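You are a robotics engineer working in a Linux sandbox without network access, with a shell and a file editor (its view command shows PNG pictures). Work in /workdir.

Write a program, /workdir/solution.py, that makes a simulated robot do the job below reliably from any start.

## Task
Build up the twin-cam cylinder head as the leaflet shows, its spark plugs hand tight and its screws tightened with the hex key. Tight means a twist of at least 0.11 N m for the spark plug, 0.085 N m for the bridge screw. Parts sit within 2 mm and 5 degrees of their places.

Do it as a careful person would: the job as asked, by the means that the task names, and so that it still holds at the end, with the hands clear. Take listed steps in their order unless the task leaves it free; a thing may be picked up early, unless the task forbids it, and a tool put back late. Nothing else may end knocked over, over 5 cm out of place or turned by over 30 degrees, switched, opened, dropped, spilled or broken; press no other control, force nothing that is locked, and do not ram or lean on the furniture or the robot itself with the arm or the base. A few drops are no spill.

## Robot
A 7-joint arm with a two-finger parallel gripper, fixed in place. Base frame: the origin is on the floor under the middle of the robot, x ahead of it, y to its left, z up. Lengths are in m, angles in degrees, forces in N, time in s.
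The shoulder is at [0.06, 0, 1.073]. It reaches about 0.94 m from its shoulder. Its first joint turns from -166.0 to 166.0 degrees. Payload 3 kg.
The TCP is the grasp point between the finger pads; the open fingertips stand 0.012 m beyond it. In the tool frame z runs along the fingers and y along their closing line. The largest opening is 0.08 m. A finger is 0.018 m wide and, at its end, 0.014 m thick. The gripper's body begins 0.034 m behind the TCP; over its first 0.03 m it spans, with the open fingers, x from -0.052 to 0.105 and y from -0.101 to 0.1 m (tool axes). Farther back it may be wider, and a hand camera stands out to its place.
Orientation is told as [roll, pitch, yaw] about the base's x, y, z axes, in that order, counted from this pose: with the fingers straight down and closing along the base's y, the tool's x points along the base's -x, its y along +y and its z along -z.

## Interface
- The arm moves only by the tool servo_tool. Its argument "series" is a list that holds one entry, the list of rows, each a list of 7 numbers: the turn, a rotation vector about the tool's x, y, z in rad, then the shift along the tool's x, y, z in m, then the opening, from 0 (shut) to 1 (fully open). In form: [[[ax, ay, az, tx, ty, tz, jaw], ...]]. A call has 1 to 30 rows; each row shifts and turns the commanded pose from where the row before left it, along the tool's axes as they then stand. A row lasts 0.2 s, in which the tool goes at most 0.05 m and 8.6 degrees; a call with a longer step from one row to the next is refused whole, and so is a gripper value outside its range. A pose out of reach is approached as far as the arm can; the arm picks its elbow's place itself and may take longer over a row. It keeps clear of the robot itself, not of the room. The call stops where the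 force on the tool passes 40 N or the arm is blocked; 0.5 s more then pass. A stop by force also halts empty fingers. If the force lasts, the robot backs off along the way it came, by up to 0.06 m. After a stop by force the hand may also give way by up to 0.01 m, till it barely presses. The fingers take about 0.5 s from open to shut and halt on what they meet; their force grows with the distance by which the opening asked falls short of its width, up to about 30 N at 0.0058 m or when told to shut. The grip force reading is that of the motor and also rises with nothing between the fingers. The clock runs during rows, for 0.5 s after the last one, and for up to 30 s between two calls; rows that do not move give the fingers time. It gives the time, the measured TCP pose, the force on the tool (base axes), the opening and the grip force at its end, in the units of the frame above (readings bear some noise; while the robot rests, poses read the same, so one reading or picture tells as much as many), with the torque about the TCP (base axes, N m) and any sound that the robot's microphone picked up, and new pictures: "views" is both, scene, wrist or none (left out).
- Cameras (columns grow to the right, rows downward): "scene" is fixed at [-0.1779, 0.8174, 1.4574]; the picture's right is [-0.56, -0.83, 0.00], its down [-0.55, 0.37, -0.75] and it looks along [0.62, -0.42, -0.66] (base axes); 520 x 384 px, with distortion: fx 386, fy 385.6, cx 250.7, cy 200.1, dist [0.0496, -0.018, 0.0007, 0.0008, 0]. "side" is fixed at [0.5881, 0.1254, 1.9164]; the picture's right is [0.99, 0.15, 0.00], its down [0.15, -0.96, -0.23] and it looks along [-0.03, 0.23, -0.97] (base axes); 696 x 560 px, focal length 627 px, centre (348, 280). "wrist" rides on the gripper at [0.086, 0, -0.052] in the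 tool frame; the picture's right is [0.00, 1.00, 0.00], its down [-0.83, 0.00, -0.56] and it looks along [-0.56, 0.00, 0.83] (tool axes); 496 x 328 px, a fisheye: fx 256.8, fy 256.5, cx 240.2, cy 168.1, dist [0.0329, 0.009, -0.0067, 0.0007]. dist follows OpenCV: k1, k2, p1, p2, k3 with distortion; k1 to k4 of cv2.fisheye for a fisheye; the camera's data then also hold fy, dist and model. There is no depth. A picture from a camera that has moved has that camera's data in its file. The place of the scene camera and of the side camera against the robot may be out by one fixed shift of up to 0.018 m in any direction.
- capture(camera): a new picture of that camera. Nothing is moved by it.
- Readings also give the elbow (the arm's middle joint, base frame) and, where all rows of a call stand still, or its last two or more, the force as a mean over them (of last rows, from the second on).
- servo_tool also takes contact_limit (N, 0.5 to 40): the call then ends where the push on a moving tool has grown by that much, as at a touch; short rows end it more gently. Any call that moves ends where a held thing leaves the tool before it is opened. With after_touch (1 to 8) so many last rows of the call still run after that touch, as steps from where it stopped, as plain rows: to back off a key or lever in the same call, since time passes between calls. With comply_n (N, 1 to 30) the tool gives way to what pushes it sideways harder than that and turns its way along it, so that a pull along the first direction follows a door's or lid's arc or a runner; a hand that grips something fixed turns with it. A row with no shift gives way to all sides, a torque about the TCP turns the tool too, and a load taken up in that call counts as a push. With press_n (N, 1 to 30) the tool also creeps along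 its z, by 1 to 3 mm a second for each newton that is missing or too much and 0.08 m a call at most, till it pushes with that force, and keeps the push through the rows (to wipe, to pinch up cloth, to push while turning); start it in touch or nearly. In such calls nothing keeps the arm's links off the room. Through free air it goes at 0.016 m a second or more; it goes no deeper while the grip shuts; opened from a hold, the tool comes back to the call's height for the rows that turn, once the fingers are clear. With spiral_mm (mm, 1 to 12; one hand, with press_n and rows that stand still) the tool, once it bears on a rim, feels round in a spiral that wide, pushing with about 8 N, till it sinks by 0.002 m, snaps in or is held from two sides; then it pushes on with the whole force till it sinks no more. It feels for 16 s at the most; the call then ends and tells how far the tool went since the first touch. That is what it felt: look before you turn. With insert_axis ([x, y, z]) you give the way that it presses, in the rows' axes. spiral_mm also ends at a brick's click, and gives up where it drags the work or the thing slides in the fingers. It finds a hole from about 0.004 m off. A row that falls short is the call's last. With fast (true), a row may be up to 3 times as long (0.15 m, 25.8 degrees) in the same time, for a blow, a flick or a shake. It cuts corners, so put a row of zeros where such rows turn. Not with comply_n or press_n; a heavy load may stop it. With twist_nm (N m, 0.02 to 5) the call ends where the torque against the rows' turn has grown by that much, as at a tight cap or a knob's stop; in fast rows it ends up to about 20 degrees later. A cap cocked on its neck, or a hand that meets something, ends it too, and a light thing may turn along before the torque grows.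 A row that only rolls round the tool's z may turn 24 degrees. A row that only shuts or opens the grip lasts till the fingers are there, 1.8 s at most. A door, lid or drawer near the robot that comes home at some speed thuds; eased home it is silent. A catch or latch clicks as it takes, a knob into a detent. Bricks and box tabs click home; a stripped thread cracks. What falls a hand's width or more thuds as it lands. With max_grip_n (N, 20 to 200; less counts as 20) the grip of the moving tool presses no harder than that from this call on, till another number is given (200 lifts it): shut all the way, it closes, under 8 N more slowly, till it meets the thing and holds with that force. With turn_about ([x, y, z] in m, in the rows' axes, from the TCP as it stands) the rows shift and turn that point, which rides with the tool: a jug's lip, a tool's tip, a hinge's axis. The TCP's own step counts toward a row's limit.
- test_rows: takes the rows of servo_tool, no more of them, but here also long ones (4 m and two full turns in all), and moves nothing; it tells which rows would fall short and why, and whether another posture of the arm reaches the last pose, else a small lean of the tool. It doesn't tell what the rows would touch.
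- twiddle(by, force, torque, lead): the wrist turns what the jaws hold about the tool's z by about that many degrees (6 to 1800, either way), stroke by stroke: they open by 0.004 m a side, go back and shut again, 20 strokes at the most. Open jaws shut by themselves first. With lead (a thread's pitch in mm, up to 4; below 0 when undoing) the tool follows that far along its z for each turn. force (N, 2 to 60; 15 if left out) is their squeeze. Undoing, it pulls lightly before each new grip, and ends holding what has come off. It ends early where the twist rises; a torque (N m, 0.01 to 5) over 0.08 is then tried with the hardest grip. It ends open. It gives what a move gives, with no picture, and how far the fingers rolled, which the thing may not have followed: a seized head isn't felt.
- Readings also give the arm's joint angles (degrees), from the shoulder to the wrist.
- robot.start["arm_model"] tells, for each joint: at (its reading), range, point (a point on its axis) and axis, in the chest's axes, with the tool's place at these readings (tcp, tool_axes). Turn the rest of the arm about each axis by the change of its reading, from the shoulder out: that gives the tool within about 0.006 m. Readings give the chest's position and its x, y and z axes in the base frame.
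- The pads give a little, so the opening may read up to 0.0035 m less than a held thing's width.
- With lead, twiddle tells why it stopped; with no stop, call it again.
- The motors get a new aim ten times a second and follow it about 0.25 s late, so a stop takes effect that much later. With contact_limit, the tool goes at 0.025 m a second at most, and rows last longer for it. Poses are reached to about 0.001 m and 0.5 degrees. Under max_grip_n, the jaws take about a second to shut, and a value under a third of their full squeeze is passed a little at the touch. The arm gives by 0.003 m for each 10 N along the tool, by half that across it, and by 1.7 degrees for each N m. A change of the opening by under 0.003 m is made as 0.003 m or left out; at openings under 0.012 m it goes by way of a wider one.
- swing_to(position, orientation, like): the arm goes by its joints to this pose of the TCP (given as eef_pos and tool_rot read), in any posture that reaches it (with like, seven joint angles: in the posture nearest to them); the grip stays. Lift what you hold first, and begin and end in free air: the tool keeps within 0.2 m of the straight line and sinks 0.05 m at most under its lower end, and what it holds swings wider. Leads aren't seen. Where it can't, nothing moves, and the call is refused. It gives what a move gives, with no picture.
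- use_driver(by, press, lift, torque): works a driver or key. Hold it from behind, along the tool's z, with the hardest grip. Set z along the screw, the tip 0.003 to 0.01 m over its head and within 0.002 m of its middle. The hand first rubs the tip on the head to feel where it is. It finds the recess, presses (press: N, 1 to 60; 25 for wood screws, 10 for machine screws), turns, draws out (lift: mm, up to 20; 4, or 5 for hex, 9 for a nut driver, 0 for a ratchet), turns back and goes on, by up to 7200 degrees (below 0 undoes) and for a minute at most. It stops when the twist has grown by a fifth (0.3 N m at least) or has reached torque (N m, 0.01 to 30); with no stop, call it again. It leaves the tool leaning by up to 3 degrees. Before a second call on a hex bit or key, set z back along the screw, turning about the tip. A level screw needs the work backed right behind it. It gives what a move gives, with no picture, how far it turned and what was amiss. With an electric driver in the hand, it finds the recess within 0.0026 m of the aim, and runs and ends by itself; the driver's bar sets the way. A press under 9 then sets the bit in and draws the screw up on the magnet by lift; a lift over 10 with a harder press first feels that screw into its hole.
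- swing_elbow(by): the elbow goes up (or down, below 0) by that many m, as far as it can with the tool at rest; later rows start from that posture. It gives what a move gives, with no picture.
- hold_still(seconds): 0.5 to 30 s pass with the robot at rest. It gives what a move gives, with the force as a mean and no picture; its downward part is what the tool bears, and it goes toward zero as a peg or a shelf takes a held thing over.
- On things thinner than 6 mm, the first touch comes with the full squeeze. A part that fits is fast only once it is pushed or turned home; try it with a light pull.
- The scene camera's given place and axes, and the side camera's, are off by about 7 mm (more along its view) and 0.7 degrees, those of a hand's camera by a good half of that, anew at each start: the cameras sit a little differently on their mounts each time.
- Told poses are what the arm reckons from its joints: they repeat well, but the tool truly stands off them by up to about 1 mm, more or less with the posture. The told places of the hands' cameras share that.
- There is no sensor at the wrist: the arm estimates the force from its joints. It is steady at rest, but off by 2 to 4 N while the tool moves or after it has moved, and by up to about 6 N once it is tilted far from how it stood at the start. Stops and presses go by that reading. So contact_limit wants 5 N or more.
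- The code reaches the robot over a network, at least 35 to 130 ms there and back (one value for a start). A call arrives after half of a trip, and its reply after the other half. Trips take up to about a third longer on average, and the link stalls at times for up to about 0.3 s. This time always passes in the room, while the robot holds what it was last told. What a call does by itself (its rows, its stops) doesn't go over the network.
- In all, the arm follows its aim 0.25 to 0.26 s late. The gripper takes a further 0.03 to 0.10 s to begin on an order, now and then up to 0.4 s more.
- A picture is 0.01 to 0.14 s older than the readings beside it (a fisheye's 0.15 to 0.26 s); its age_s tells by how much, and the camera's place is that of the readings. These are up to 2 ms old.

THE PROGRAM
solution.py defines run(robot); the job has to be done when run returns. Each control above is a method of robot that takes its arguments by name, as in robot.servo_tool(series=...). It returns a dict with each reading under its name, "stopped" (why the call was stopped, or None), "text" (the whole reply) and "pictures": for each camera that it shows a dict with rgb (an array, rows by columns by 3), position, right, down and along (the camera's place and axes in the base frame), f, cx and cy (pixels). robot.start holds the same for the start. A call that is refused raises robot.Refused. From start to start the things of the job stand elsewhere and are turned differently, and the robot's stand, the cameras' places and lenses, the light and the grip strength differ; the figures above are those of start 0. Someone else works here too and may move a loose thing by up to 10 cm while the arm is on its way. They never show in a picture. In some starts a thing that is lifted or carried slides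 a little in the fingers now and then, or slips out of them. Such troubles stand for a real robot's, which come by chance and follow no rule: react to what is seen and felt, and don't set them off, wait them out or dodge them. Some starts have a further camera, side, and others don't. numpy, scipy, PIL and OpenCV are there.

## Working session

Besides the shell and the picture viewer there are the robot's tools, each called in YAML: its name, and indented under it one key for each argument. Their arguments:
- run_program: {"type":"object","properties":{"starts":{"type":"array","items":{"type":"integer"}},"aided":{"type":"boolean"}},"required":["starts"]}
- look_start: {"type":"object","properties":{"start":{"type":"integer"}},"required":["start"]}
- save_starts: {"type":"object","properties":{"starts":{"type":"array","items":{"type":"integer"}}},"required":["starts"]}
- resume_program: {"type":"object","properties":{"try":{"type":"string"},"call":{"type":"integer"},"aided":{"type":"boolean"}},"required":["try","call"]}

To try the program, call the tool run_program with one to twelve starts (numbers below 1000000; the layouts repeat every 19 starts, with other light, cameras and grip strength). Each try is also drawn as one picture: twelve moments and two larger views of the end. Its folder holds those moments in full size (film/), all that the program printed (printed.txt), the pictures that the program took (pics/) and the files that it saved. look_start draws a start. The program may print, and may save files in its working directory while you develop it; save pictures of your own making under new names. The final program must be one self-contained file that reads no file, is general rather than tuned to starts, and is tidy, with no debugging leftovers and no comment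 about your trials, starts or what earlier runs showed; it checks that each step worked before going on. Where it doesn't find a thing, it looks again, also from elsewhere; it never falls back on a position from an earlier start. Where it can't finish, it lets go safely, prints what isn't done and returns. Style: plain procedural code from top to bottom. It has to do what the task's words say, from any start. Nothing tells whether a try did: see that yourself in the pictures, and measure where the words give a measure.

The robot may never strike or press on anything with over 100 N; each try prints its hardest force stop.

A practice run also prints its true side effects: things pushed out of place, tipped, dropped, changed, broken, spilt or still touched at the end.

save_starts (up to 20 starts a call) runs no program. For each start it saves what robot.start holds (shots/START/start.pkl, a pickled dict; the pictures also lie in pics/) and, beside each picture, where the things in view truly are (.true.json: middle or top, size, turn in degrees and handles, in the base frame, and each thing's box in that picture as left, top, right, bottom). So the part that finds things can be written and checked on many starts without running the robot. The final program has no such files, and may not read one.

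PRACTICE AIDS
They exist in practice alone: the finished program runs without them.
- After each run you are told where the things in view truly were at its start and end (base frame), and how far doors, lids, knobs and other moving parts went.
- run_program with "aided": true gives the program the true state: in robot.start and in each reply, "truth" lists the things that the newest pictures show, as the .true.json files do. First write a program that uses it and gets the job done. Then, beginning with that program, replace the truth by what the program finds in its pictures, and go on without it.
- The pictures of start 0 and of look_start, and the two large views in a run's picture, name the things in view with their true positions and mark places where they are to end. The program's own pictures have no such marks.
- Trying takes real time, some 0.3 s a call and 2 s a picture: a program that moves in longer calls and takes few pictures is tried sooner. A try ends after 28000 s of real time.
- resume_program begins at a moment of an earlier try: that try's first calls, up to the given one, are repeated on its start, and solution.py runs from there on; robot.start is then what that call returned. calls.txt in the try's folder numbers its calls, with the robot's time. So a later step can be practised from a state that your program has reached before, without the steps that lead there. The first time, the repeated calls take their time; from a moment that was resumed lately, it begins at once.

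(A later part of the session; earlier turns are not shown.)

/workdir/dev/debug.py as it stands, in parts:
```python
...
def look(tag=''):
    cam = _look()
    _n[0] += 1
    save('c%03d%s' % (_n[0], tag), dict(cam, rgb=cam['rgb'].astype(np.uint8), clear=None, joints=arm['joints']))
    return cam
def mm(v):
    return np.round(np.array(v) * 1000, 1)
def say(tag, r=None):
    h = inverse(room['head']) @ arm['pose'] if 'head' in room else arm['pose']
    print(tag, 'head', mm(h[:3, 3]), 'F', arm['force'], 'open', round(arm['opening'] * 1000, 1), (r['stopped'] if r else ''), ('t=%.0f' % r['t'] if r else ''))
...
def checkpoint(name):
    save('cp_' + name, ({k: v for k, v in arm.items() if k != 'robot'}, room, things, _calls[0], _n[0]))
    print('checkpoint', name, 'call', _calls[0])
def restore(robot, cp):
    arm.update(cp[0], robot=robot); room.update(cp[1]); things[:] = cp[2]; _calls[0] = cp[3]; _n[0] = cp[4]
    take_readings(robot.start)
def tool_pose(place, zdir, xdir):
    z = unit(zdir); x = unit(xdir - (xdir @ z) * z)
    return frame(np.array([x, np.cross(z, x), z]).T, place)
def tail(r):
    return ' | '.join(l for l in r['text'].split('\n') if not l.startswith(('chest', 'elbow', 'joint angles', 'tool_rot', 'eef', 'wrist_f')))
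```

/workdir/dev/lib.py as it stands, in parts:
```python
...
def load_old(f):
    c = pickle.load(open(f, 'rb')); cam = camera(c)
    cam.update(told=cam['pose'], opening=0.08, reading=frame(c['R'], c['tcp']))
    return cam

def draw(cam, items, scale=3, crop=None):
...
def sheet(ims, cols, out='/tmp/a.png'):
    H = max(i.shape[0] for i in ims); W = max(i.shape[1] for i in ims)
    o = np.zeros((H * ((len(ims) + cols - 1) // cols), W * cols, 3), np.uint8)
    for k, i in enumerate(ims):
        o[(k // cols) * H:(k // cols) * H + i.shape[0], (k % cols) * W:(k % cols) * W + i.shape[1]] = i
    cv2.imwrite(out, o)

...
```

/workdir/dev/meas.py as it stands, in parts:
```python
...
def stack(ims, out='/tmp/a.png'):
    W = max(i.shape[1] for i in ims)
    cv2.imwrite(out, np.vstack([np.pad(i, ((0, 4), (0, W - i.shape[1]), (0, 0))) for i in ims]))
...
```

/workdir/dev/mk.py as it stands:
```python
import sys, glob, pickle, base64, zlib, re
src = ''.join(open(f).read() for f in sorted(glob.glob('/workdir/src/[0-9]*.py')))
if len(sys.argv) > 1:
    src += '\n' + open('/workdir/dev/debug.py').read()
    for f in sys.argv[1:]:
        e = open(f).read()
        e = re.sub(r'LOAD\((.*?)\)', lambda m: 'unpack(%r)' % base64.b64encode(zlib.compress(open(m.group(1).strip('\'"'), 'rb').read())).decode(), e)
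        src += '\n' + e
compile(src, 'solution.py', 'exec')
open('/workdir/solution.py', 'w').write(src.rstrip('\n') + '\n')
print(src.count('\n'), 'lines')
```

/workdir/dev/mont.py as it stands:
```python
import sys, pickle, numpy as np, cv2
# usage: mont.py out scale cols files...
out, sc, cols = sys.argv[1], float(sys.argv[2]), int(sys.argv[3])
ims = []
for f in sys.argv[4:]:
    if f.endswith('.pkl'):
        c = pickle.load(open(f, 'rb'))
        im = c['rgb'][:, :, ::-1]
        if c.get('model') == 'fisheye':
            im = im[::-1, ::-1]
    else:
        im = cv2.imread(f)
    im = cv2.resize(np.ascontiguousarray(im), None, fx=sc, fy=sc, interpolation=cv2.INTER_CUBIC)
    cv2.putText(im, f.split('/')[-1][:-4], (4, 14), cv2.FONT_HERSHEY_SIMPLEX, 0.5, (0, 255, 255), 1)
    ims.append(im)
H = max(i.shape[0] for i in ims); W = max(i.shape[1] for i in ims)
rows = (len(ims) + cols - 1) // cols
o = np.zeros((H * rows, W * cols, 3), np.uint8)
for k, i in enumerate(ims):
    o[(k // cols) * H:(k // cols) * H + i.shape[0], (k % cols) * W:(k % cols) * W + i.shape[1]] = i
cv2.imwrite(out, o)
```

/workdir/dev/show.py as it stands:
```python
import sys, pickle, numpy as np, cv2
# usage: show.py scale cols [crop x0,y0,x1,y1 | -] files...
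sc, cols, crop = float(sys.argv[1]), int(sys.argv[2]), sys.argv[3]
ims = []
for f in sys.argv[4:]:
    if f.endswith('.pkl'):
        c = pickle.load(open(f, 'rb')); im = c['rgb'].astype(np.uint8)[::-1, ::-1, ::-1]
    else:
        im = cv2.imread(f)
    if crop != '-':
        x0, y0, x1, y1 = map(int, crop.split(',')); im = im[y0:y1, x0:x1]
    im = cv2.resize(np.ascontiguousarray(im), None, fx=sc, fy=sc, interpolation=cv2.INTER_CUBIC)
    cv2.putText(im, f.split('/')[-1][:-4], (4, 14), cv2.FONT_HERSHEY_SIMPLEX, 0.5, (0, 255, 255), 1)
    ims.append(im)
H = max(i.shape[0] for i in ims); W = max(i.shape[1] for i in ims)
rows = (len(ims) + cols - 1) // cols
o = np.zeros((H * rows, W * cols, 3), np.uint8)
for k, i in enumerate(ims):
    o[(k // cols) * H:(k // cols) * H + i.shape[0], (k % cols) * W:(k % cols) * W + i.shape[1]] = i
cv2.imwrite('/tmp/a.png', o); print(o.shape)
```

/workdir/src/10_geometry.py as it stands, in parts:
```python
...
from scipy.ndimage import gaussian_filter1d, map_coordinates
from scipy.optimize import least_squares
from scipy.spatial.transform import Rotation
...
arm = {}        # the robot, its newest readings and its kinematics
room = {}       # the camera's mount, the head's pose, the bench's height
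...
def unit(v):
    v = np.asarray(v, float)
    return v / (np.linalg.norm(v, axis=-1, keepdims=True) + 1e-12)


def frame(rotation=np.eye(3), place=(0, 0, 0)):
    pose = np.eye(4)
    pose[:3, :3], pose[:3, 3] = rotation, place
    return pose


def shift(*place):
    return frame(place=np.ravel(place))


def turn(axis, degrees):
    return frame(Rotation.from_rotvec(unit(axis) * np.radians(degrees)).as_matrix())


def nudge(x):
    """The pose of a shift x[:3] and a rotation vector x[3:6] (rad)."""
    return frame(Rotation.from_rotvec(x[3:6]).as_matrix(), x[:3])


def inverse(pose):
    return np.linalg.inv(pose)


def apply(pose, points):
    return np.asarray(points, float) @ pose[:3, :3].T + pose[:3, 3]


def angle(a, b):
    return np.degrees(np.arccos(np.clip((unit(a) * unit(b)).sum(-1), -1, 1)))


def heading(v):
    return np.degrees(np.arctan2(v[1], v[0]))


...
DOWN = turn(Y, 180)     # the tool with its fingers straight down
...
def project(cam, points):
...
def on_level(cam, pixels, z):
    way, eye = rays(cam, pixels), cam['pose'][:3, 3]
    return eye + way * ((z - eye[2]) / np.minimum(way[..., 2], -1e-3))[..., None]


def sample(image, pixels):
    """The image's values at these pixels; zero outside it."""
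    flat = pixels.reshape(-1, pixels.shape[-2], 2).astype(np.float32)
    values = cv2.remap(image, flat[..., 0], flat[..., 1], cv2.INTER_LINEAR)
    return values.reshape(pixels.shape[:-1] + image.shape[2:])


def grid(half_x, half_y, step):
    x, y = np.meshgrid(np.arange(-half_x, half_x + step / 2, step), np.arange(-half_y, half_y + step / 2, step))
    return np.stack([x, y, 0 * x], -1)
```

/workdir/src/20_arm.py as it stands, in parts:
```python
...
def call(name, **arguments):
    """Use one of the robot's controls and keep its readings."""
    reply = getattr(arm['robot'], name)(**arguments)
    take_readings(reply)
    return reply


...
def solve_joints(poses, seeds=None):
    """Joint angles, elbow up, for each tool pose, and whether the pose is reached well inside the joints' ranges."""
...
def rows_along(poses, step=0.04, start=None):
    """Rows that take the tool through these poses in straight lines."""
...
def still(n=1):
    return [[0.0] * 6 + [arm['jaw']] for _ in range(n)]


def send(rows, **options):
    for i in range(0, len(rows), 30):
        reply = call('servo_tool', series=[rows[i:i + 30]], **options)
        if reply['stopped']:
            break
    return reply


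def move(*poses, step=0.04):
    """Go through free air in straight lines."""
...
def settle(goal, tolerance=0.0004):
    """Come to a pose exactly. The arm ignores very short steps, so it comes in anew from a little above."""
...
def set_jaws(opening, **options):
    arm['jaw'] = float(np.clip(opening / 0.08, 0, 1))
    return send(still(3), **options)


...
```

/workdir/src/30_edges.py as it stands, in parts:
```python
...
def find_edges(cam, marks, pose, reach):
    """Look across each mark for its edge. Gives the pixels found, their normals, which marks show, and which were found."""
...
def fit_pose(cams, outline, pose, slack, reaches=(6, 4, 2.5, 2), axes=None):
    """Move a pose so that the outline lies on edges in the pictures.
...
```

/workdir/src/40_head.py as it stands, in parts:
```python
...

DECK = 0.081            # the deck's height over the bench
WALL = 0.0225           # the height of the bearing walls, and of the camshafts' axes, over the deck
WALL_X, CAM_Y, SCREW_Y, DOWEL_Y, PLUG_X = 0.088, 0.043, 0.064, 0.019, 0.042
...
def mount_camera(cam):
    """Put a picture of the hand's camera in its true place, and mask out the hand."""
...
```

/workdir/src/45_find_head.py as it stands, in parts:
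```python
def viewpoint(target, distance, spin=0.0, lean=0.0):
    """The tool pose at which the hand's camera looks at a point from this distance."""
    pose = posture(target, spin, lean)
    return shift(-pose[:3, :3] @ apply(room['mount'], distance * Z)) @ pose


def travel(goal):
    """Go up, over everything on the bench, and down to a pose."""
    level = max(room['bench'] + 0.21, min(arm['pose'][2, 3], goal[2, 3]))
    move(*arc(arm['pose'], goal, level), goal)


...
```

View /tmp/a.png

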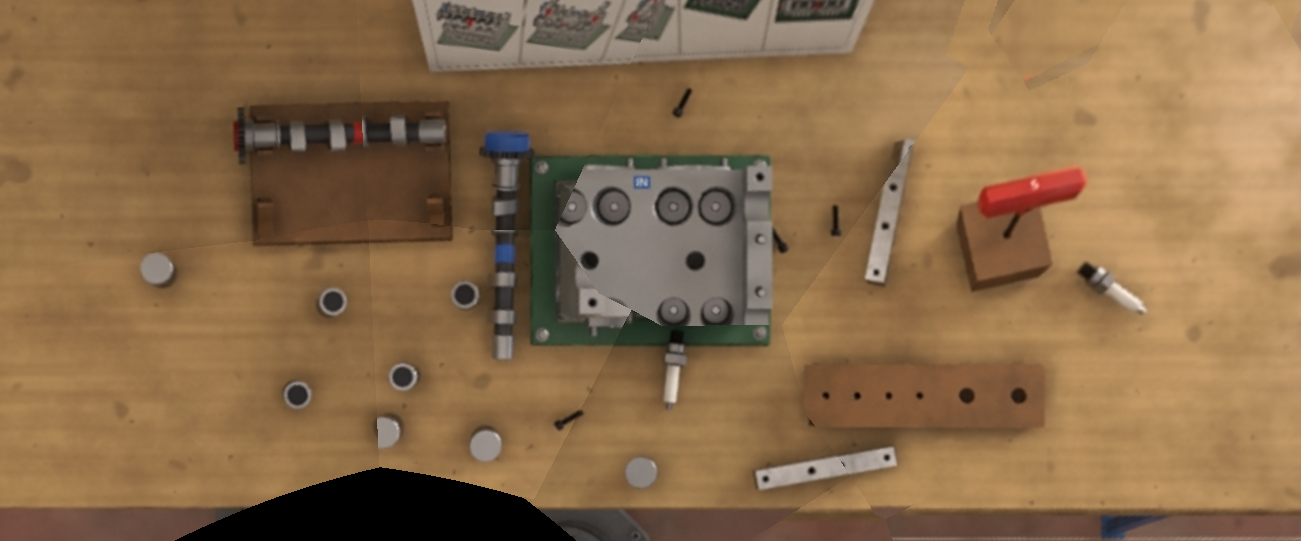

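```bash
cd /workdir/dev; cat > m1.py <<'E'
from lib import *
room.update(pickle.load(open('room0.pkl','rb')))
cams=[mount_camera(load_old(f)) for f in sorted(glob.glob(f'../runs/005_start0/s_*.pkl'))]
# key by red blob
A=[];B=[]
for c in cams:
    r,g,b=c['rgb'].transpose(2,0,1)
    m=((r>2.2*g)&(r>2.2*b)&(r>70)).astype(np.uint8)
    n,l,st,ce=cv2.connectedComponentsWithStats(m)
    for k in range(1,n):
        if st[k,4]>300:
            P=on_level(c,np.argwhere(l==k)[:,::-1],0.85)
            if P[:,0].mean()>0.8:
                rect=cv2.minAreaRect(P[:,:2].astype(np.float32)); print(st[k,4],np.round(rect[0],4),np.round(rect[1],4),round(rect[2],1),np.round(c['pose'][:3,3],2))
def slab(c,centre,half,step=0.0004):
    G=apply(shift(centre),grid(half[0],half[1],step))[::-1]
    im=np.clip(sample(c['rgb'],project(c,G)),0,255).astype(np.uint8)[:,:,::-1].copy()
    h,w=im.shape[:2]
    for x in np.arange(np.ceil((centre[0]-half[0])*50)/50,centre[0]+half[0],0.02):
        u=int(round((x-centre[0]+half[0])/step)); cv2.line(im,(u,0),(u,8),(0,255,0)); cv2.putText(im,'%d'%round(x*1000),(u-10,20),0,0.35,(0,255,0))
    for y in np.arange(np.ceil((centre[1]-half[1])*50)/50,centre[1]+half[1],0.02):
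        v=int(round((centre[1]+half[1]-y)/step)); cv2.line(im,(0,v),(8,v),(0,255,0)); cv2.putText(im,'%d'%round(y*1000),(10,v+4),0,0.35,(0,255,0))
    return im
room.update(pickle.load(open('../runs/008_start0/room.pkl','rb')))
c=pickle.load(open('../runs/008_start0/c012lifted.pkl','rb')); c['rgb']=c['rgb'].astype(np.float32)
def darkblobs(c,z,lo,hi,thr=45):
    m=(c['rgb'].max(2)<thr).astype(np.uint8); n,l,st,ce=cv2.connectedComponentsWithStats(m)
    for k in range(1,n):
        if lo<st[k,4]<hi:
            P=on_level(c,np.argwhere(l==k)[:,::-1],z); rect=cv2.minAreaRect(P[:,:2].astype(np.float32)); print('dark',st[k,4],np.round(rect[0],4),np.round(rect[1],4),round(rect[2],1),np.round(P.mean(0),4))
darkblobs(c,0.744,100,900,50)
darkblobs(cams[1],0.752,10,200,60)
sheet([slab(c,(0.53,0.26,0.744),(0.05,0.05)),slab(cams[1],(0.76,0.12,0.752),(0.11,0.11),0.0006),slab(cams[1],(0.92,0.22,0.775),(0.07,0.07),0.0005)],3)
E
python3 m1.py
```

```text
574 [0.9165 0.2065] [0.048  0.0754] 35.3 [ 0.72 -0.07  1.11]
726 [0.9218 0.2053] [0.0348 0.074 ] 36.1 [0.7  0.15 1.11]
dark 226 [0.34   0.1375] [0.0723 0.0069] 10.6 [0.3362 0.1375 0.744 ]
dark 162 [0.4098 0.1523] [0.0449 0.0063] 8.2 [0.4106 0.1515 0.744 ]
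dark 771 [0.5114 0.149 ] [0.0195 0.0183] 46.1 [0.5111 0.1503 0.744 ]
dark 208 [0.5419 0.204 ] [0.0103 0.0152] 48.6 [0.541  0.2022 0.744 ]
dark 133 [0.5635 0.1829] [0.0104 0.0205] 5.9 [0.5636 0.1826 0.744 ]
dark 382 [0.4619 0.3122] [0.0199 0.0183] 49.4 [0.4619 0.3121 0.744 ]
dark 274 [0.5168 0.2552] [0.0287 0.0063] 16.9 [0.5166 0.2554 0.744 ]
dark 525 [0.5814 0.1973] [0.0141 0.0163] 47.9 [0.5812 0.1974 0.744 ]
dark 417 [0.5576 0.2202] [0.0128 0.0151] 44.0 [0.5565 0.2197 0.744 ]
dark 28 [0.4066 0.5632] [0.0138 0.0181] 30.5 [0.4043 0.5629 0.752 ]
dark 84 [0.5465 0.4285] [0.0081 0.0445] 36.5 [0.5483 0.4265 0.752 ]
dark 35 [0.674  0.1093] [0.0049 0.0248] 53.9 [0.6713 0.1103 0.752 ]
dark 68 [0.5452 0.5139] [0.0253 0.0156] 67.1 [0.5445 0.5143 0.752 ]
dark 38 [0.6362 0.2585] [0.0046 0.024 ] 10.6 [0.6372 0.2559 0.752 ]
dark 85 [0.5736 0.4844] [0.0234 0.0179] 18.5 [0.5751 0.4843 0.752 ]
dark 46 [0.6428 0.3291] [0.0059 0.0253] 39.9 [0.6419 0.331  0.752 ]
dark 126 [0.6152 0.4429] [0.0276 0.0203] 19.2 [0.6166 0.4423 0.752 ]
dark 163 [0.645  0.4136] [0.0285 0.0206] 19.2 [0.6449 0.4133 0.752 ]
dark 19 [0.5952 0.5387] [0.0108 0.0076] 52.4 [0.595  0.5385 0.752 ]
dark 78 [0.618 0.591] [0.0279 0.0194] 27.2 [0.6201 0.5908 0.752 ]
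dark 124 [0.7481 0.1797] [0.0126 0.0326] 60.9 [0.7486 0.1791 0.752 ]
dark 36 [0.6679 0.4645] [0.0138 0.0092] 23.3 [0.6682 0.4643 0.752 ]
dark 85 [0.65   0.5584] [0.0316 0.0202] 44.0 [0.6508 0.5608 0.752 ]
dark 47 [0.7671 0.1051] [0.01   0.0099] 10.7 [0.7669 0.1048 0.752 ]
dark 134 [0.6938 0.5157] [0.0311 0.0239] 58.8 [0.6931 0.5168 0.752 ]
dark 41 [0.8029 0.0685] [0.0091 0.0103] 35.9 [0.8029 0.0687 0.752 ]
dark 130 [0.7187 0.4913] [0.0335 0.019 ] 27.1 [0.7182 0.4908 0.752 ]
dark 11 [0.8071 0.4327] [0.0037 0.0079] 10.9 [0.807  0.4323 0.752 ]
dark 24 [0.9586 0.2183] [0.0323 0.0023] 16.9 [0.9593 0.2185 0.752 ]
dark 23 [0.9239 0.5782] [0.0119 0.0327] 14.5 [0.923 0.58  0.752]
dark 36 [0.9547 0.5443] [0.027  0.0485] 88.9 [0.9506 0.5446 0.752 ]
dark 57 [0.9678 0.4004] [0.0358 0.0095] 38.4 [0.9665 0.3995 0.752 ]
dark 87 [1.0196 0.4411] [0.0539 0.0114] 36.2 [1.0201 0.4419 0.752 ]
dark 15 [ 1.5554 -0.5031] [0.0658 0.0087] 44.0 [ 1.5521 -0.5027  0.752 ]
```

View /tmp/a.png

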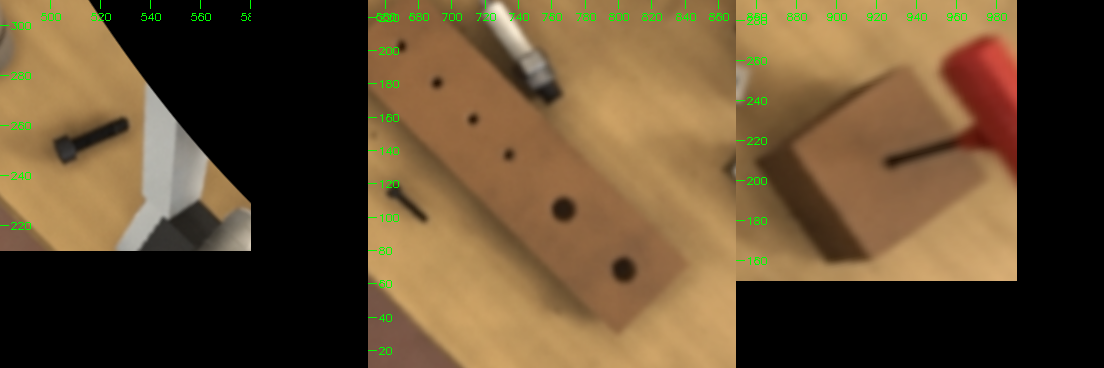

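```bash
cd /workdir; cat > dev/e9.py <<'E'
def insert(seat, depth, spiral=3):
    r = send(rows_along([shift(0, 0, -depth) @ seat], 0.002), contact_limit=6); say(' touch', r)
    got = (seat - arm['pose'])[2, 3]; print('  depth', mm(got))
    if got < depth - 0.004:
        axis = [float(v) for v in arm['pose'][:3, :3].T @ -Z]
        r = send(still(10), press_n=10, insert_axis=axis, spiral_mm=spiral); say(' spiral', r); print('  depth', mm((seat - arm['pose'])[2, 3]), tail(r))

def run(robot):
    restore(robot, LOAD('runs/012_start0/cp_taps.pkl'))
    H = room['head']
    br = shift(0.791, 0.272, 0.749) @ turn(Z, 164)
    g = br @ shift(0, 0, 0.0065) @ turn(Z, 180) @ DOWN
    set_jaws(0.035)
    travel(shift(0, 0, 0.05) @ g); move(shift(0, 0, 0.01) @ g); settle(g); look('br0')
    r = set_jaws(0); say('bridge', r)
    hold = inverse(arm['pose']) @ br
    move(shift(0, 0, 0.05) @ g); look('br1'); print(tail(call('hold_still', seconds=1)))
    seat = H @ shift(WALL_X, 0, WALL + 0.009) @ turn(Z, -90) @ inverse(hold)
    print(solve_joints([seat]))
    travel(shift(0, 0, 0.06) @ seat); move(shift(0, 0, 0.02) @ seat); settle(shift(0, 0, 0.011) @ seat); look('brover')
    insert(shift(0, 0, 0.008) @ seat, 0.009)
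    set_jaws(0.03); move(shift(0, 0, 0.08) @ arm['pose']); look('brup')
    checkpoint('bridge')
    d = unit([0.530 - 0.5057, 0.260 - 0.2503, 0])
    headc = np.array([0.5057, 0.2503, 0.7447])
    down = unit(d - 0.1 * Z)
    screw = tool_pose(headc, -down, Z)
    zt = unit(d - Z); xt = unit(d + Z)
    g = tool_pose([*headc[:2], 0.7408], zt, xt) @ shift(0.009, 0, -0.012)
    set_jaws(0.022)
    travel(shift(0, 0, 0.04) @ g); look('s0'); move(shift(0, 0, 0.01) @ g); settle(g); look('s1'); say('screw0')
    r = set_jaws(0); say('screw', r); look('s2')
    hold = inverse(arm['pose']) @ screw
    move(shift(0, 0, 0.05) @ g); look('s3')
    tgt = H @ shift(WALL_X, -SCREW_Y, WALL + 0.018 + 0.028)
    a = min((angle((tgt @ turn(Z, a) @ inverse(hold))[:3, 0] * [1, 1, 0], -H[:3, 1]), a) for a in range(0, 360, 3))[1]
    seat = tgt @ turn(Z, a) @ inverse(hold)
    print(solve_joints([seat]))
    travel(shift(0, 0, 0.05) @ seat); move(shift(0, 0, 0.012) @ seat); settle(shift(0, 0, 0.003) @ seat); look('sover')
    insert(seat, 0.012)
    look('sin'); set_jaws(0.022); look('sfree')
    move(shift(0, 0, 0.06) @ arm['pose'])
    top = H @ shift(WALL_X, -SCREW_Y, WALL + 0.018 + 0.04) @ turn(Z, 90) @ DOWN
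    move(top); look('stop')
    checkpoint('screw')
    set_jaws(0.08)
    key = np.array([0.921, 0.207, 0.85])
    travel(viewpoint(key - 0.04 * Z, 0.2, 0, 25)); look('key')
    move(viewpoint(key - 0.03 * Z, 0.16, 60, 30)); look('key')
    move(viewpoint(key - 0.03 * Z, 0.16, -60, 30)); look('key')
    travel(viewpoint(np.array([0.70, 0.17, 0.752]), 0.13, 0, -20)); look('block')
    checkpoint('looked')
E
python3 dev/mk.py dev/e9.py
```

```text
638 lines
```

resume_program:
  try: "012_start0"
  call: 225

```text
start 0: the program ran to its end; ended at 665 s after 56 calls; force stops 0; side effects: none; picture: runs/013_start0/film.png
truly, at the start (base frame, m): large tappet middle [0.404, 0.539, 0.752], turned -155.0 degrees; large tappet middle [0.351, 0.584, 0.752], turned -72.0 degrees; large tappet middle [0.489, 0.376, 0.752], turned 19.0 degrees; large tappet middle [0.26, 0.649, 0.752], turned 178.0 degrees; small tappet middle [0.361, 0.445, 0.752], turned -87.0 degrees; small tappet middle [0.471, 0.293, 0.752], turned -98.0 degrees; small tappet middle [0.419, 0.474, 0.752], turned 132.0 degrees; small tappet middle [0.214, 0.744, 0.752], turned -170.0 degrees; inlet camshaft middle [0.407, 0.655, 0.776], turned -40.0 degrees; exhaust camshaft middle [0.462, 0.713, 0.776], turned -40.0 degrees; bearing bridge middle [0.791, 0.272, 0.749], turned 74.0 degrees; bearing bridge middle [0.925, 0.088, 0.749], turned -130.0 degrees; spark plug middle [0.543, 0.181, 0.75], turned 136.0 degrees; spark plug middle [0.739, 0.202, 0.75], turned -145.0 degrees; bridge screw middle [0.803, 0.447, 0.744], turned 114.0 degrees; bridge screw middle [0.672, 0.107, 0.744], turned 27.0 degrees
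truly, at the end (base frame, m): large tappet middle [0.691, 0.444, 0.819], turned 116.0 degrees; large tappet middle [0.655, 0.479, 0.829], turned -161.0 degrees; large tappet middle [0.716, 0.42, 0.819], turned 109.0 degrees; large tappet middle [0.632, 0.504, 0.819], turned -88.0 degrees; small tappet middle [0.63, 0.384, 0.819], turned 0.0 degrees; small tappet middle [0.655, 0.359, 0.819], turned 172.0 degrees; small tappet middle [0.594, 0.418, 0.828], turned 42.0 degrees; small tappet middle [0.214, 0.744, 0.752], turned -170.0 degrees; inlet camshaft middle [0.407, 0.655, 0.776], turned -40.0 degrees; exhaust camshaft middle [0.462, 0.713, 0.776], turned -40.0 degrees; bearing bridge middle [0.706, 0.369, 0.854], turned 135.0 degrees; bearing bridge middle [0.925, 0.088, 0.749], turned -130.0 degrees; spark plug middle [0.673, 0.402, 0.848], turned 135.0 degrees; spark plug middle [0.739, 0.202, 0.75], turned -145.0 degrees; bridge screw middle [0.803, 0.447, 0.744], turned 114.0 degrees; bridge screw middle [0.672, 0.107, 0.744], turned 27.0 degrees
bridge head [216.3  -8.9 -65.8] F [-0.3  0.  -0.6] open 17.6 None t=587
t: 590.6 | mean force: [0.4, 1.06, -0.8] | torque: [-0.19, -0.1, -0.07] | opening: 0.0176 | gripper_force: 30.0
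(array([[ 29.75147346,  49.60466418,  -0.0254983 ,  74.48193361,  -0.25137848,  56.36538553, -15.29283327]]), array([ True]))
 touch head [87.6 -0.4 38.6] F [ 0.  -0.2  0.9] open 17.6 stopped in row 6: the force on the tool changed by as much as was asked; the commanded pose now lies on the row's line, as far along as the tool got t=603
  depth 7.9
checkpoint bridge call 248
screw0 head [  28.9 -228.8  -66. ] F [0.  1.8 2.1] open 21.8  
screw head [  28.9 -228.8  -66. ] F [0.8 1.6 2.1] open 8.8 None t=623
(array([[ -4.03307717,  34.10239964,  32.29953561, 122.97650955,   1.82787427,  -8.82219278, -28.93266354]]), array([ True]))
 touch head [ 87.6 -74.7  60.6] F [-1.   1.9  1.5] open 8.8 None t=637
  depth 11.9
checkpoint screw call 272
checkpoint looked call 281
```

```bash
cd /workdir; python3 dev/show.py 0.8 4 - runs/013_start0/c0*.pkl
```

```text
(1048, 1588, 3)
```

View /tmp/a.png

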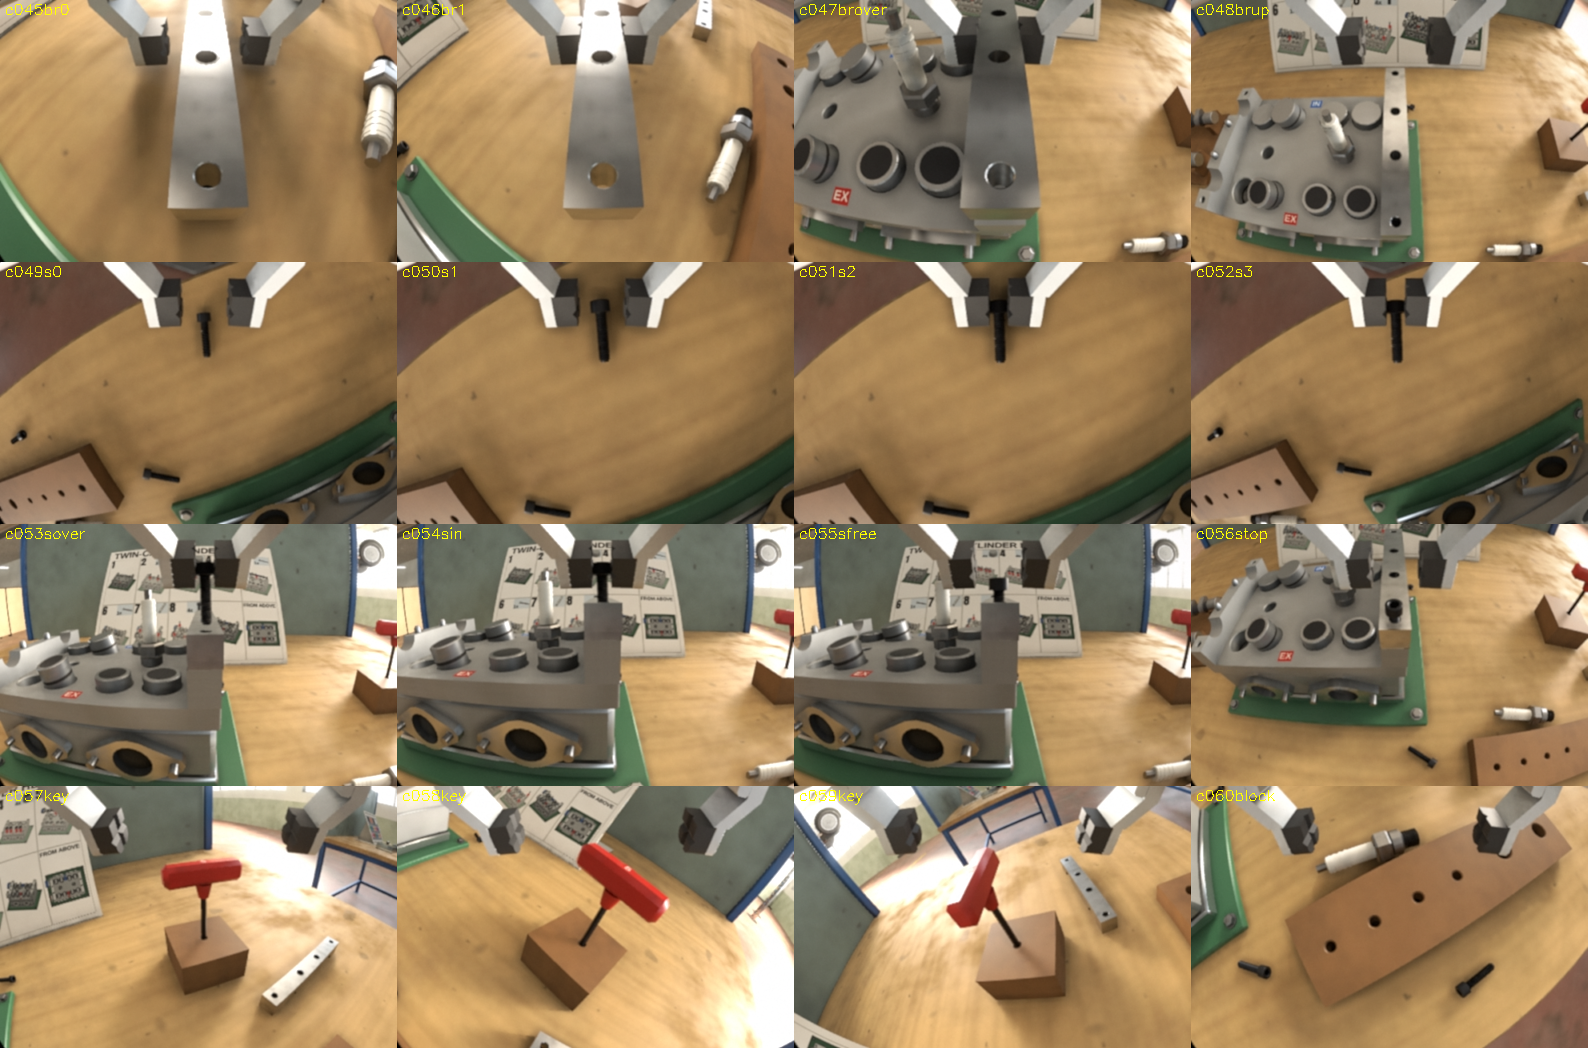

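```bash
cd /workdir; python3 dev/show.py 2.6 3 150,50,360,290 runs/013_start0/c05[789]*.pkl; cp /tmp/a.png /tmp/b.png;  python3 dev/mont.py /tmp/a.png 1.6 2 runs/003_start2/key_*.pkl
```

```text
(624, 1638, 3)
```

View /tmp/b.png

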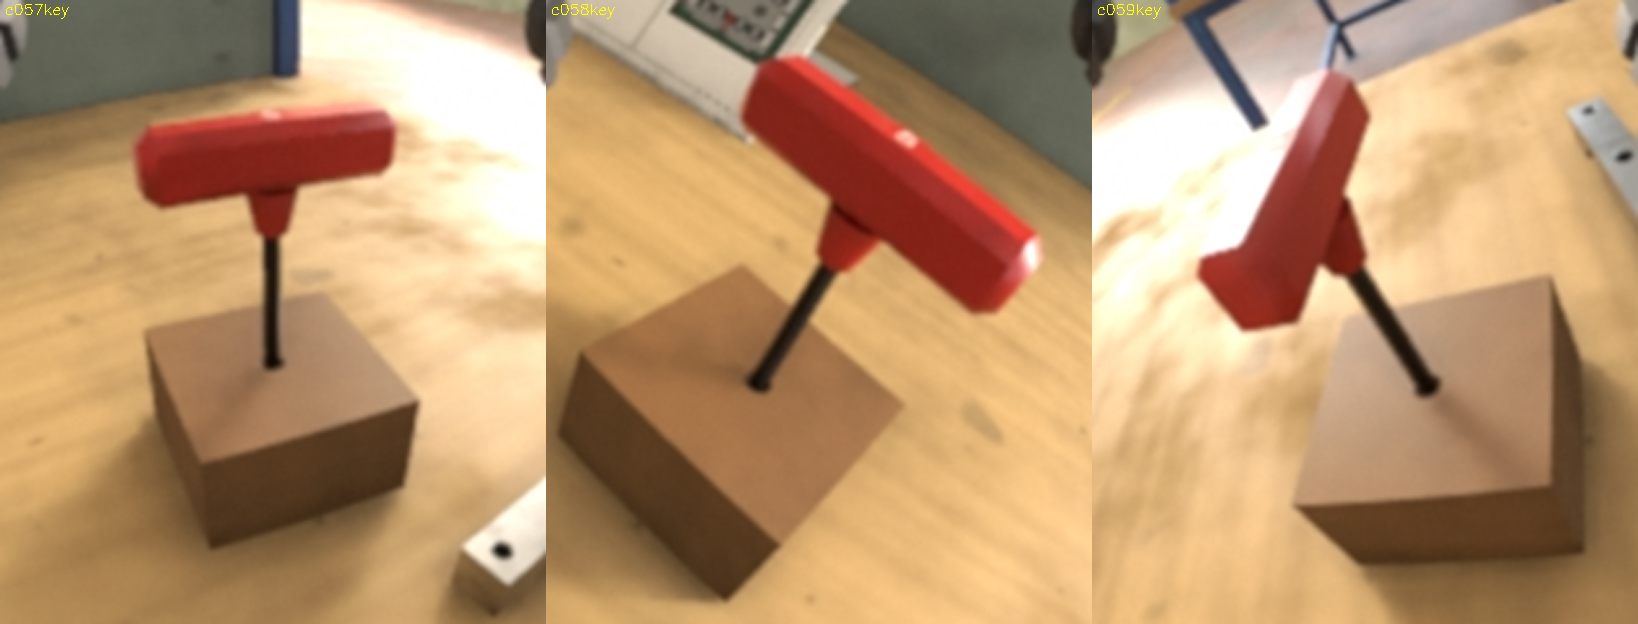

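View /tmp/a.png

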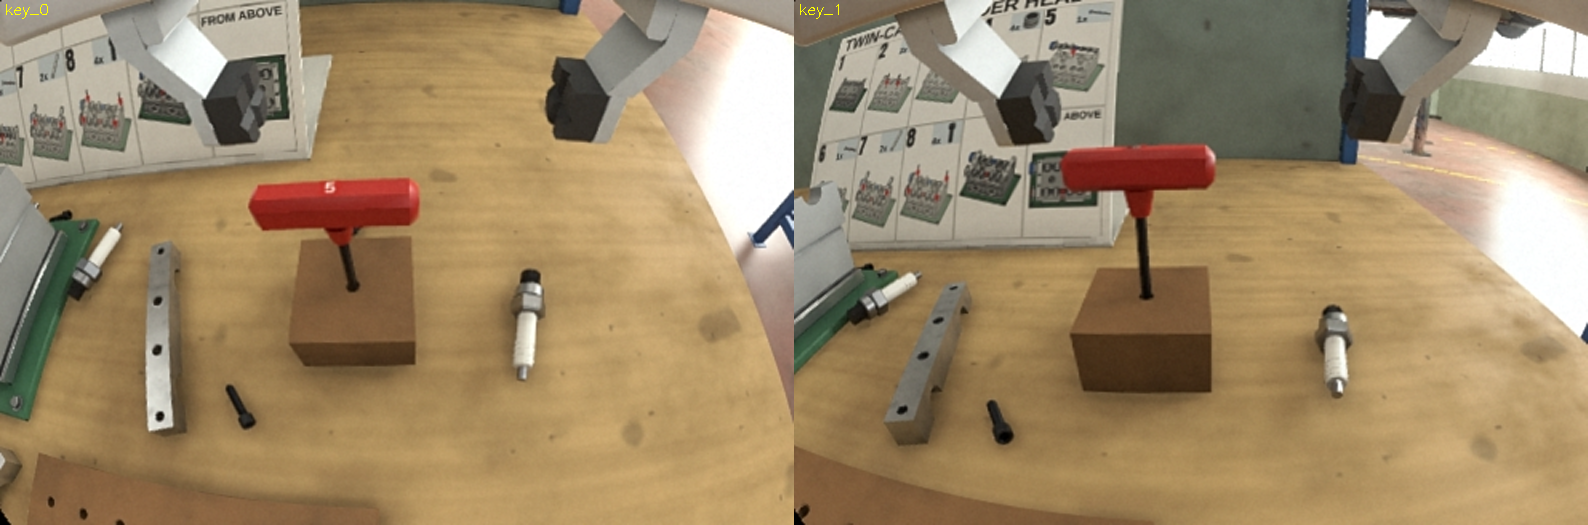

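```bash
cd /workdir; sed -i 's/^from scipy.optimize import least_squares/from scipy.optimize import least_squares\nfrom scipy.spatial import ConvexHull/' src/10_geometry.py
sed -i 's/^DECK = 0.081 /DECK = 0.082 /' src/40_head.py
cat > src/35_shapes.py <<'E'
# ---------------------------------------------------------------- the shapes of things
# A shape is a list of convex solids, given in mm in the thing's own frame.

WOOD, BLACK, STEEL, WHITE, BLUE, RED, BROWN, GREEN = range(8)
COLOURS = np.array([[62, 46, 25], [8, 8, 8], [45, 45, 45], [90, 88, 82], [12, 28, 62], [62, 12, 12], [42, 26, 15], [12, 32, 16]])


def solid(corners, colour):
    """A convex solid: its corners, its planes, and points along its edges with the two normals that meet there."""
    corners = np.array(corners, float) / 1000
    hull = ConvexHull(corners)
    edges = []
    for face, neighbours in enumerate(hull.neighbors):
        for k, other in enumerate(neighbours):
            first, second = hull.equations[[face, other], :3]
            if other > face and first @ second < 0.9999:
                a, b = corners[np.delete(hull.simplices[face], k)]
                n = int(np.clip(np.linalg.norm(b - a) / 0.002, 1, 30))
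                edges += [[*(a + (i + 0.5) / n * (b - a)), *unit(b - a), *first, *second] for i in range(n)]
    return dict(corners=corners, planes=np.unique(hull.equations.round(6), axis=0), edges=np.array(edges), colour=colour)


def box(low, high, colour):
    return solid([(x, y, z) for x in (low[0], high[0]) for y in (low[1], high[1]) for z in (low[2], high[2])], colour)


def circle(r, sides=20):
    a = np.linspace(0, 2 * np.pi, sides, endpoint=False)
    return r * np.stack([np.cos(a), np.sin(a)], 1)


def post(low, high, r, colour, at=(0, 0), top_r=None):
    """A cylinder or cone along z."""
    return solid([(*(p + at), z) for z, size in ((low, r), (high, top_r or r)) for p in circle(size)], colour)


def bar(low, high, section, colour):
    """A prism along x."""
    return solid([(x, *p) for x in (low, high) for p in section], colour)


def lobe(middle, toward):
    nose = 12 * np.array([np.sin(np.radians(toward)), np.cos(np.radians(toward))])
    return bar(middle - 6.5, middle + 6.5, [*circle(12.5), *(circle(6.5, 12) + nose)], STEEL)


def camshaft(colour, phaser):
    return ([bar(-79, -8.5, circle(8.5), BLACK), bar(-8.5, 8.5, circle(9), colour), bar(8.5, 79, circle(8.5), BLACK),
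             bar(79, 101, circle(10.5), STEEL), bar(-101, -79, circle(10.5), STEEL), bar(-107, -100, circle(14), STEEL),
             bar(-115, -107, circle(25), BLACK), bar(-115 - phaser, -115, circle(20), colour)]
            + [lobe(x, 45 * np.sign(x)) for x in (-59.5, -24.5, 24.5, 59.5)])


def tappet(r):
    return [post(0, 10, r, STEEL), post(10, 13, r, BLACK), post(13, 24, r, STEEL)]


OCTAGON = np.array([(y * a, z * b) for y, z in ((8, 5), (4, 10)) for a in (-1, 1) for b in (-1, 1)])
SHAPES = {
    'plug': [post(0, 13, 6.6, BLACK), post(13, 22, 9, STEEL), post(22, 34, 11, STEEL), post(34, 69, 6.5, WHITE), post(69, 76, 2.5, STEEL)],
    'large tappet': tappet(15),
    'small tappet': tappet(13) + [post(23, 24.1, 9.75, BLACK)],
    'inlet cam': camshaft(BLUE, 11),
    'exhaust cam': camshaft(RED, 1),
    'bridge': [box((-9, -72, 0), (9, 72, 18), STEEL)] + [post(17, 18.1, r, BLACK, (0, y)) for y, r in ((-64, 3.2), (-19, 3.7), (19, 3.7), (64, 3.2))],
    'screw': [post(0, 25, 2.85, BLACK), post(25, 31, 5, BLACK)],
    'key': [solid([(x * a, *(p * size)) for x, size in ((34, 1), (37, 0.7)) for a in (-1, 1) for p in OCTAGON], RED),
            post(-26, -10, 4.5, RED, top_r=7), post(-100, -26, 2.7, BLACK)],
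}


def cast(shape, origins, ways):
    """For each ray, how far it goes till it meets the shape (infinity if it does not), and the colour there."""
    far = np.full(np.broadcast(origins, ways).shape[:-1], np.inf)
    colour = np.full(far.shape, WOOD)
    for part in shape:
        normals, offsets = part['planes'][:, :3], part['planes'][:, 3]
        facing = ways @ normals.T + 1e-12
        meets = -(origins @ normals.T + offsets) / facing
        entry = np.where(facing < 0, meets, -np.inf).max(-1)
        nearer = (entry < np.where(facing > 0, meets, np.inf).min(-1)) & (entry < far) & (entry > 0)
        far[nearer], colour[nearer] = entry[nearer], part['colour']
    return far, colour


def outline_of(shape, eye):
    """Marks along the edges at which the shape's colour changes, as seen from a point in its frame."""
    edges = np.vstack([part['edges'] for part in shape])
    sight = edges[:, :3] - eye
    first, second = (edges[:, 6:9] * sight).sum(1), (edges[:, 9:] * sight).sum(1)
    sharp = (edges[:, 6:9] * edges[:, 9:]).sum(1) < 0.8
    keep = (first * second < 0) | (sharp & (first < 0))
    edges, sight = edges[keep], sight[keep]
    side = 0.0004 * unit(np.cross(sight, edges[:, 3:6]))
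    far, colour = cast(shape, eye, unit(np.stack([sight, sight - side, sight + side])))
    keep = (far[0] > np.linalg.norm(sight, axis=1) - 0.0005) & (colour[1] != colour[2])
    return np.hstack([edges[:, :6], unit(COLOURS[colour[2]] - COLOURS[colour[1]])])[keep]


E
cat >> dev/lib.py <<'E'

def load(f):
    c = pickle.load(open(f, 'rb')); c['rgb'] = c['rgb'].astype(np.float32)
    return mount_camera(c)

def overlay(cam, shape, pose, scale=3, crop=None, col=(0, 255, 0)):
    m = outline_of(shape, apply(inverse(pose), cam['pose'][:3, 3]))
    return draw(cam, [(apply(pose, m[:, :3]), col)], scale, crop)

def fit_dims(cams, build, dims, pose, axes_free=(1,1,1,1,1,1), n=4, reach=(4,3,2,2)):
    """optimise pose + dims; build(dims)->shape"""
    dims = np.array(dims, float)
    for rc in reach:
        shape = build(dims); seen = []
        for cam in cams:
            eye = apply(inverse(pose), cam['pose'][:3, 3])
            m = outline_of(shape, eye)
            px, ac, _, f = find_edges(cam, m, pose, rc)
            E = np.vstack([p['edges'] for p in shape])
            # derivative of mark position wrt dims through nearest point on the perturbed outline
            D = []
            for k in range(len(dims)):
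                d2 = dims.copy(); d2[k] += 0.3
                m2 = outline_of(build(d2), eye)
                dist = np.linalg.norm(m[:, None, :3] - m2[None, :, :3], axis=2) + 0.01 * (1 - np.abs(m[:, 3:6] @ m2[:, 3:6].T))
                j = dist.argmin(1); v = m2[j, :3] - m[:, :3]; v -= m[:, 3:6] * (v * m[:, 3:6]).sum(1, keepdims=True)
                v[np.linalg.norm(v, axis=1) > 0.0007] = 0
                D.append(v / 0.3)
            seen.append((cam, m[f, :3], px[f], ac[f], np.array(D)[:, f] if len(dims) else np.zeros((0, f.sum(), 3))))
        fr = np.array(axes_free, float)
        def res(x):
            P = pose @ nudge(x[:6] * fr)
            return np.concatenate([((project(c, apply(P, p + np.einsum('k,kni->ni', x[6:] * 1000, D))) - q) * a).sum(1) for c, p, q, a, D in seen] + [x * 30])
        r = least_squares(res, np.zeros(6 + len(dims)), loss='soft_l1', f_scale=0.5, x_scale=0.001)
        pose = pose @ nudge(r.x[:6] * fr); dims += r.x[6:] * 1000
    return pose, dims, np.median(np.abs(r.fun))
E
cd dev; cat > t3.py <<'E'
from lib import *
room.update(pickle.load(open('../runs/008_start0/room.pkl','rb')))
cams=[load(f) for f in sorted(glob.glob('../runs/013_start0/c05[789]*.pkl'))]
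def build(d):
    O=np.array([(y*a,z*b) for y,z in ((d[0],d[1]),(d[2],d[3])) for a in (-1,1) for b in (-1,1)])
    return [solid([(x*a,*(p*size)) for x,size in ((d[4],1),(d[5],d[6]/10)) for a in (-1,1) for p in O],RED),post(-d[7],-9,d[8],RED,top_r=d[9]),post(-68,-d[7],d[10],BLACK)]
pose=shift(0.921,0.207,0.85)@turn(Z,126)
d=[8,5,4,10,34,37,7,26,4.5,7,2.7]
pose,sh=fit_pose(cams,lambda e:outline_of(build(d),e),pose,(.01,.01,.01,3,3,10),(12,8,6,4,3)); print(sh)
pose,d,e=fit_dims(cams,build,d,pose); print(np.round(pose,4),np.round(d,1),e,heading(pose[:3,0]))
pickle.dump(pose,open('/tmp/key.pkl','wb'))
ims=[overlay(c,build(d),pose,3,(450,500)) for c in cams]
b2=lambda d:[box((-d[0],-d[1],0),(d[0],d[1],d[2]),BROWN)]
p2,d2,e=fit_dims(cams,b2,[35,35,40],shift(pose[0,3],pose[1,3],0.74)@turn(Z,126),(1,1,0,0,0,1),reach=(10,6,4,3,2)); print(np.round(p2[:3,3],4),heading(p2[:3,0]),d2,e)
sheet(ims,3)
E
python3 t3.py
```

```text
0.6924686192468619
[[-0.58   -0.8146 -0.0013  0.9219]
 [ 0.8146 -0.58    0.0005  0.2081]
 [-0.0012 -0.0008  1.      0.8521]
 [ 0.      0.      0.      1.    ]] [ 8.3  6.   4.7  9.6 33.1 36.6  5.8 24.5  4.5  8.   2.4] 0.1656019374575869 125.44793079676155
[0.9216 0.208  0.74  ] 125.44246545133558 [35.08369244 35.07510269 39.73919535] 0.1688081007036335
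```

View /tmp/a.png

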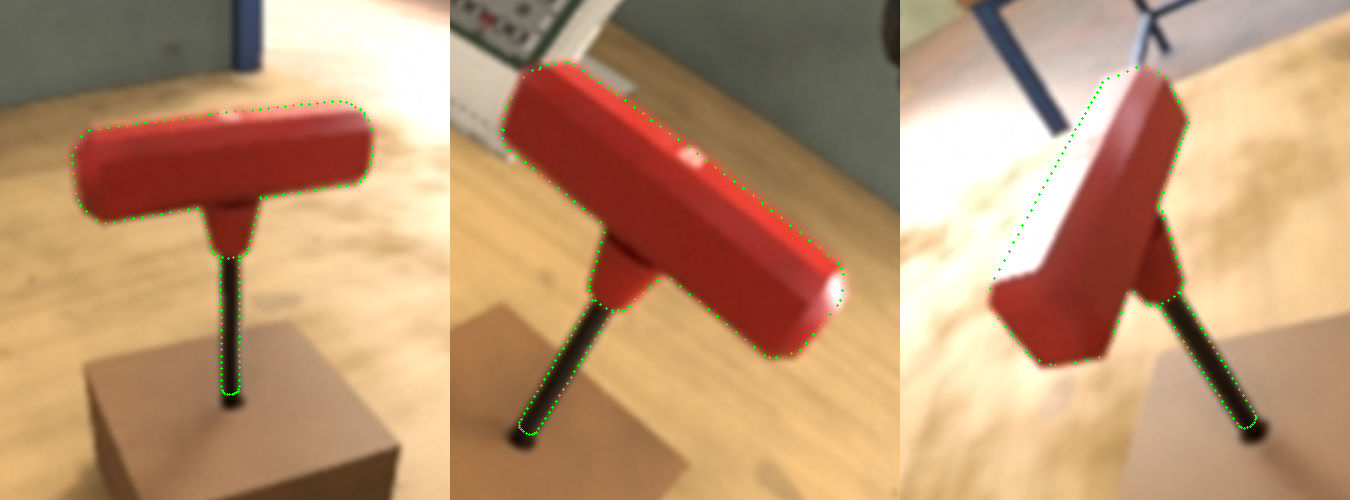

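```bash
cd /workdir; python3 - <<'E'
s=open('src/35_shapes.py').read()
s=s.replace("((8, 5), (4, 10))","((8.2, 6), (4.6, 9.7))").replace("((34, 1), (37, 0.7))","((33.2, 1), (36.7, 0.6))").replace("post(-26, -10, 4.5, RED, top_r=7), post(-100, -26, 2.7, BLACK)","post(-24.5, -9, 4.5, RED, top_r=8), post(-100, -24.5, 2.6, BLACK)")
open('src/35_shapes.py','w').write(s)
E
cd dev; cat > t4.py <<'E'
from lib import *
room.update(pickle.load(open('../runs/008_start0/room.pkl','rb')))
old=dict(room)
cams=[load('../runs/013_start0/c060block.pkl'),load('../runs/013_start0/c056stop.pkl')]+[mount_camera(load_old(f'../runs/005_start0/s_far{k}.pkl')) for k in (1,2)]
def build(d):
    return [box((-d[0],-d[1],0),(d[2],d[1],d[3]),BROWN)]+[post(d[3]-1,d[3]+.1,r,BLACK,(x,0)) for x,r in ((0,d[4]),(30,d[4]),(60,d[4]),(90,d[4]),(d[6],d[5]),(d[7],d[5]))]
pose=shift(0.670,0.202,0.74)@turn(Z,-45)
pose,d,e=fit_dims(cams,build,[22,30,210,12,3.3,7,135,185],pose,(1,1,0,0,0,1),reach=(10,6,4,3,2,2)); print(np.round(pose[:3,3],4),heading(pose[:3,0]),np.round(d,1),e)
pickle.dump(pose@shift(0,0,d[3]/1000),open('/tmp/block.pkl','wb'))
sheet([overlay(c,build(d),pose,2,(700,400)) for c in cams[:2]],2)
E
python3 t4.py
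```

```text
[0.6693 0.2012 0.74  ] -45.16170645341069 [ 20.5  34.  210.6  19.6   3.2   7.  135.3 185.3] 0.27086839788828726
```

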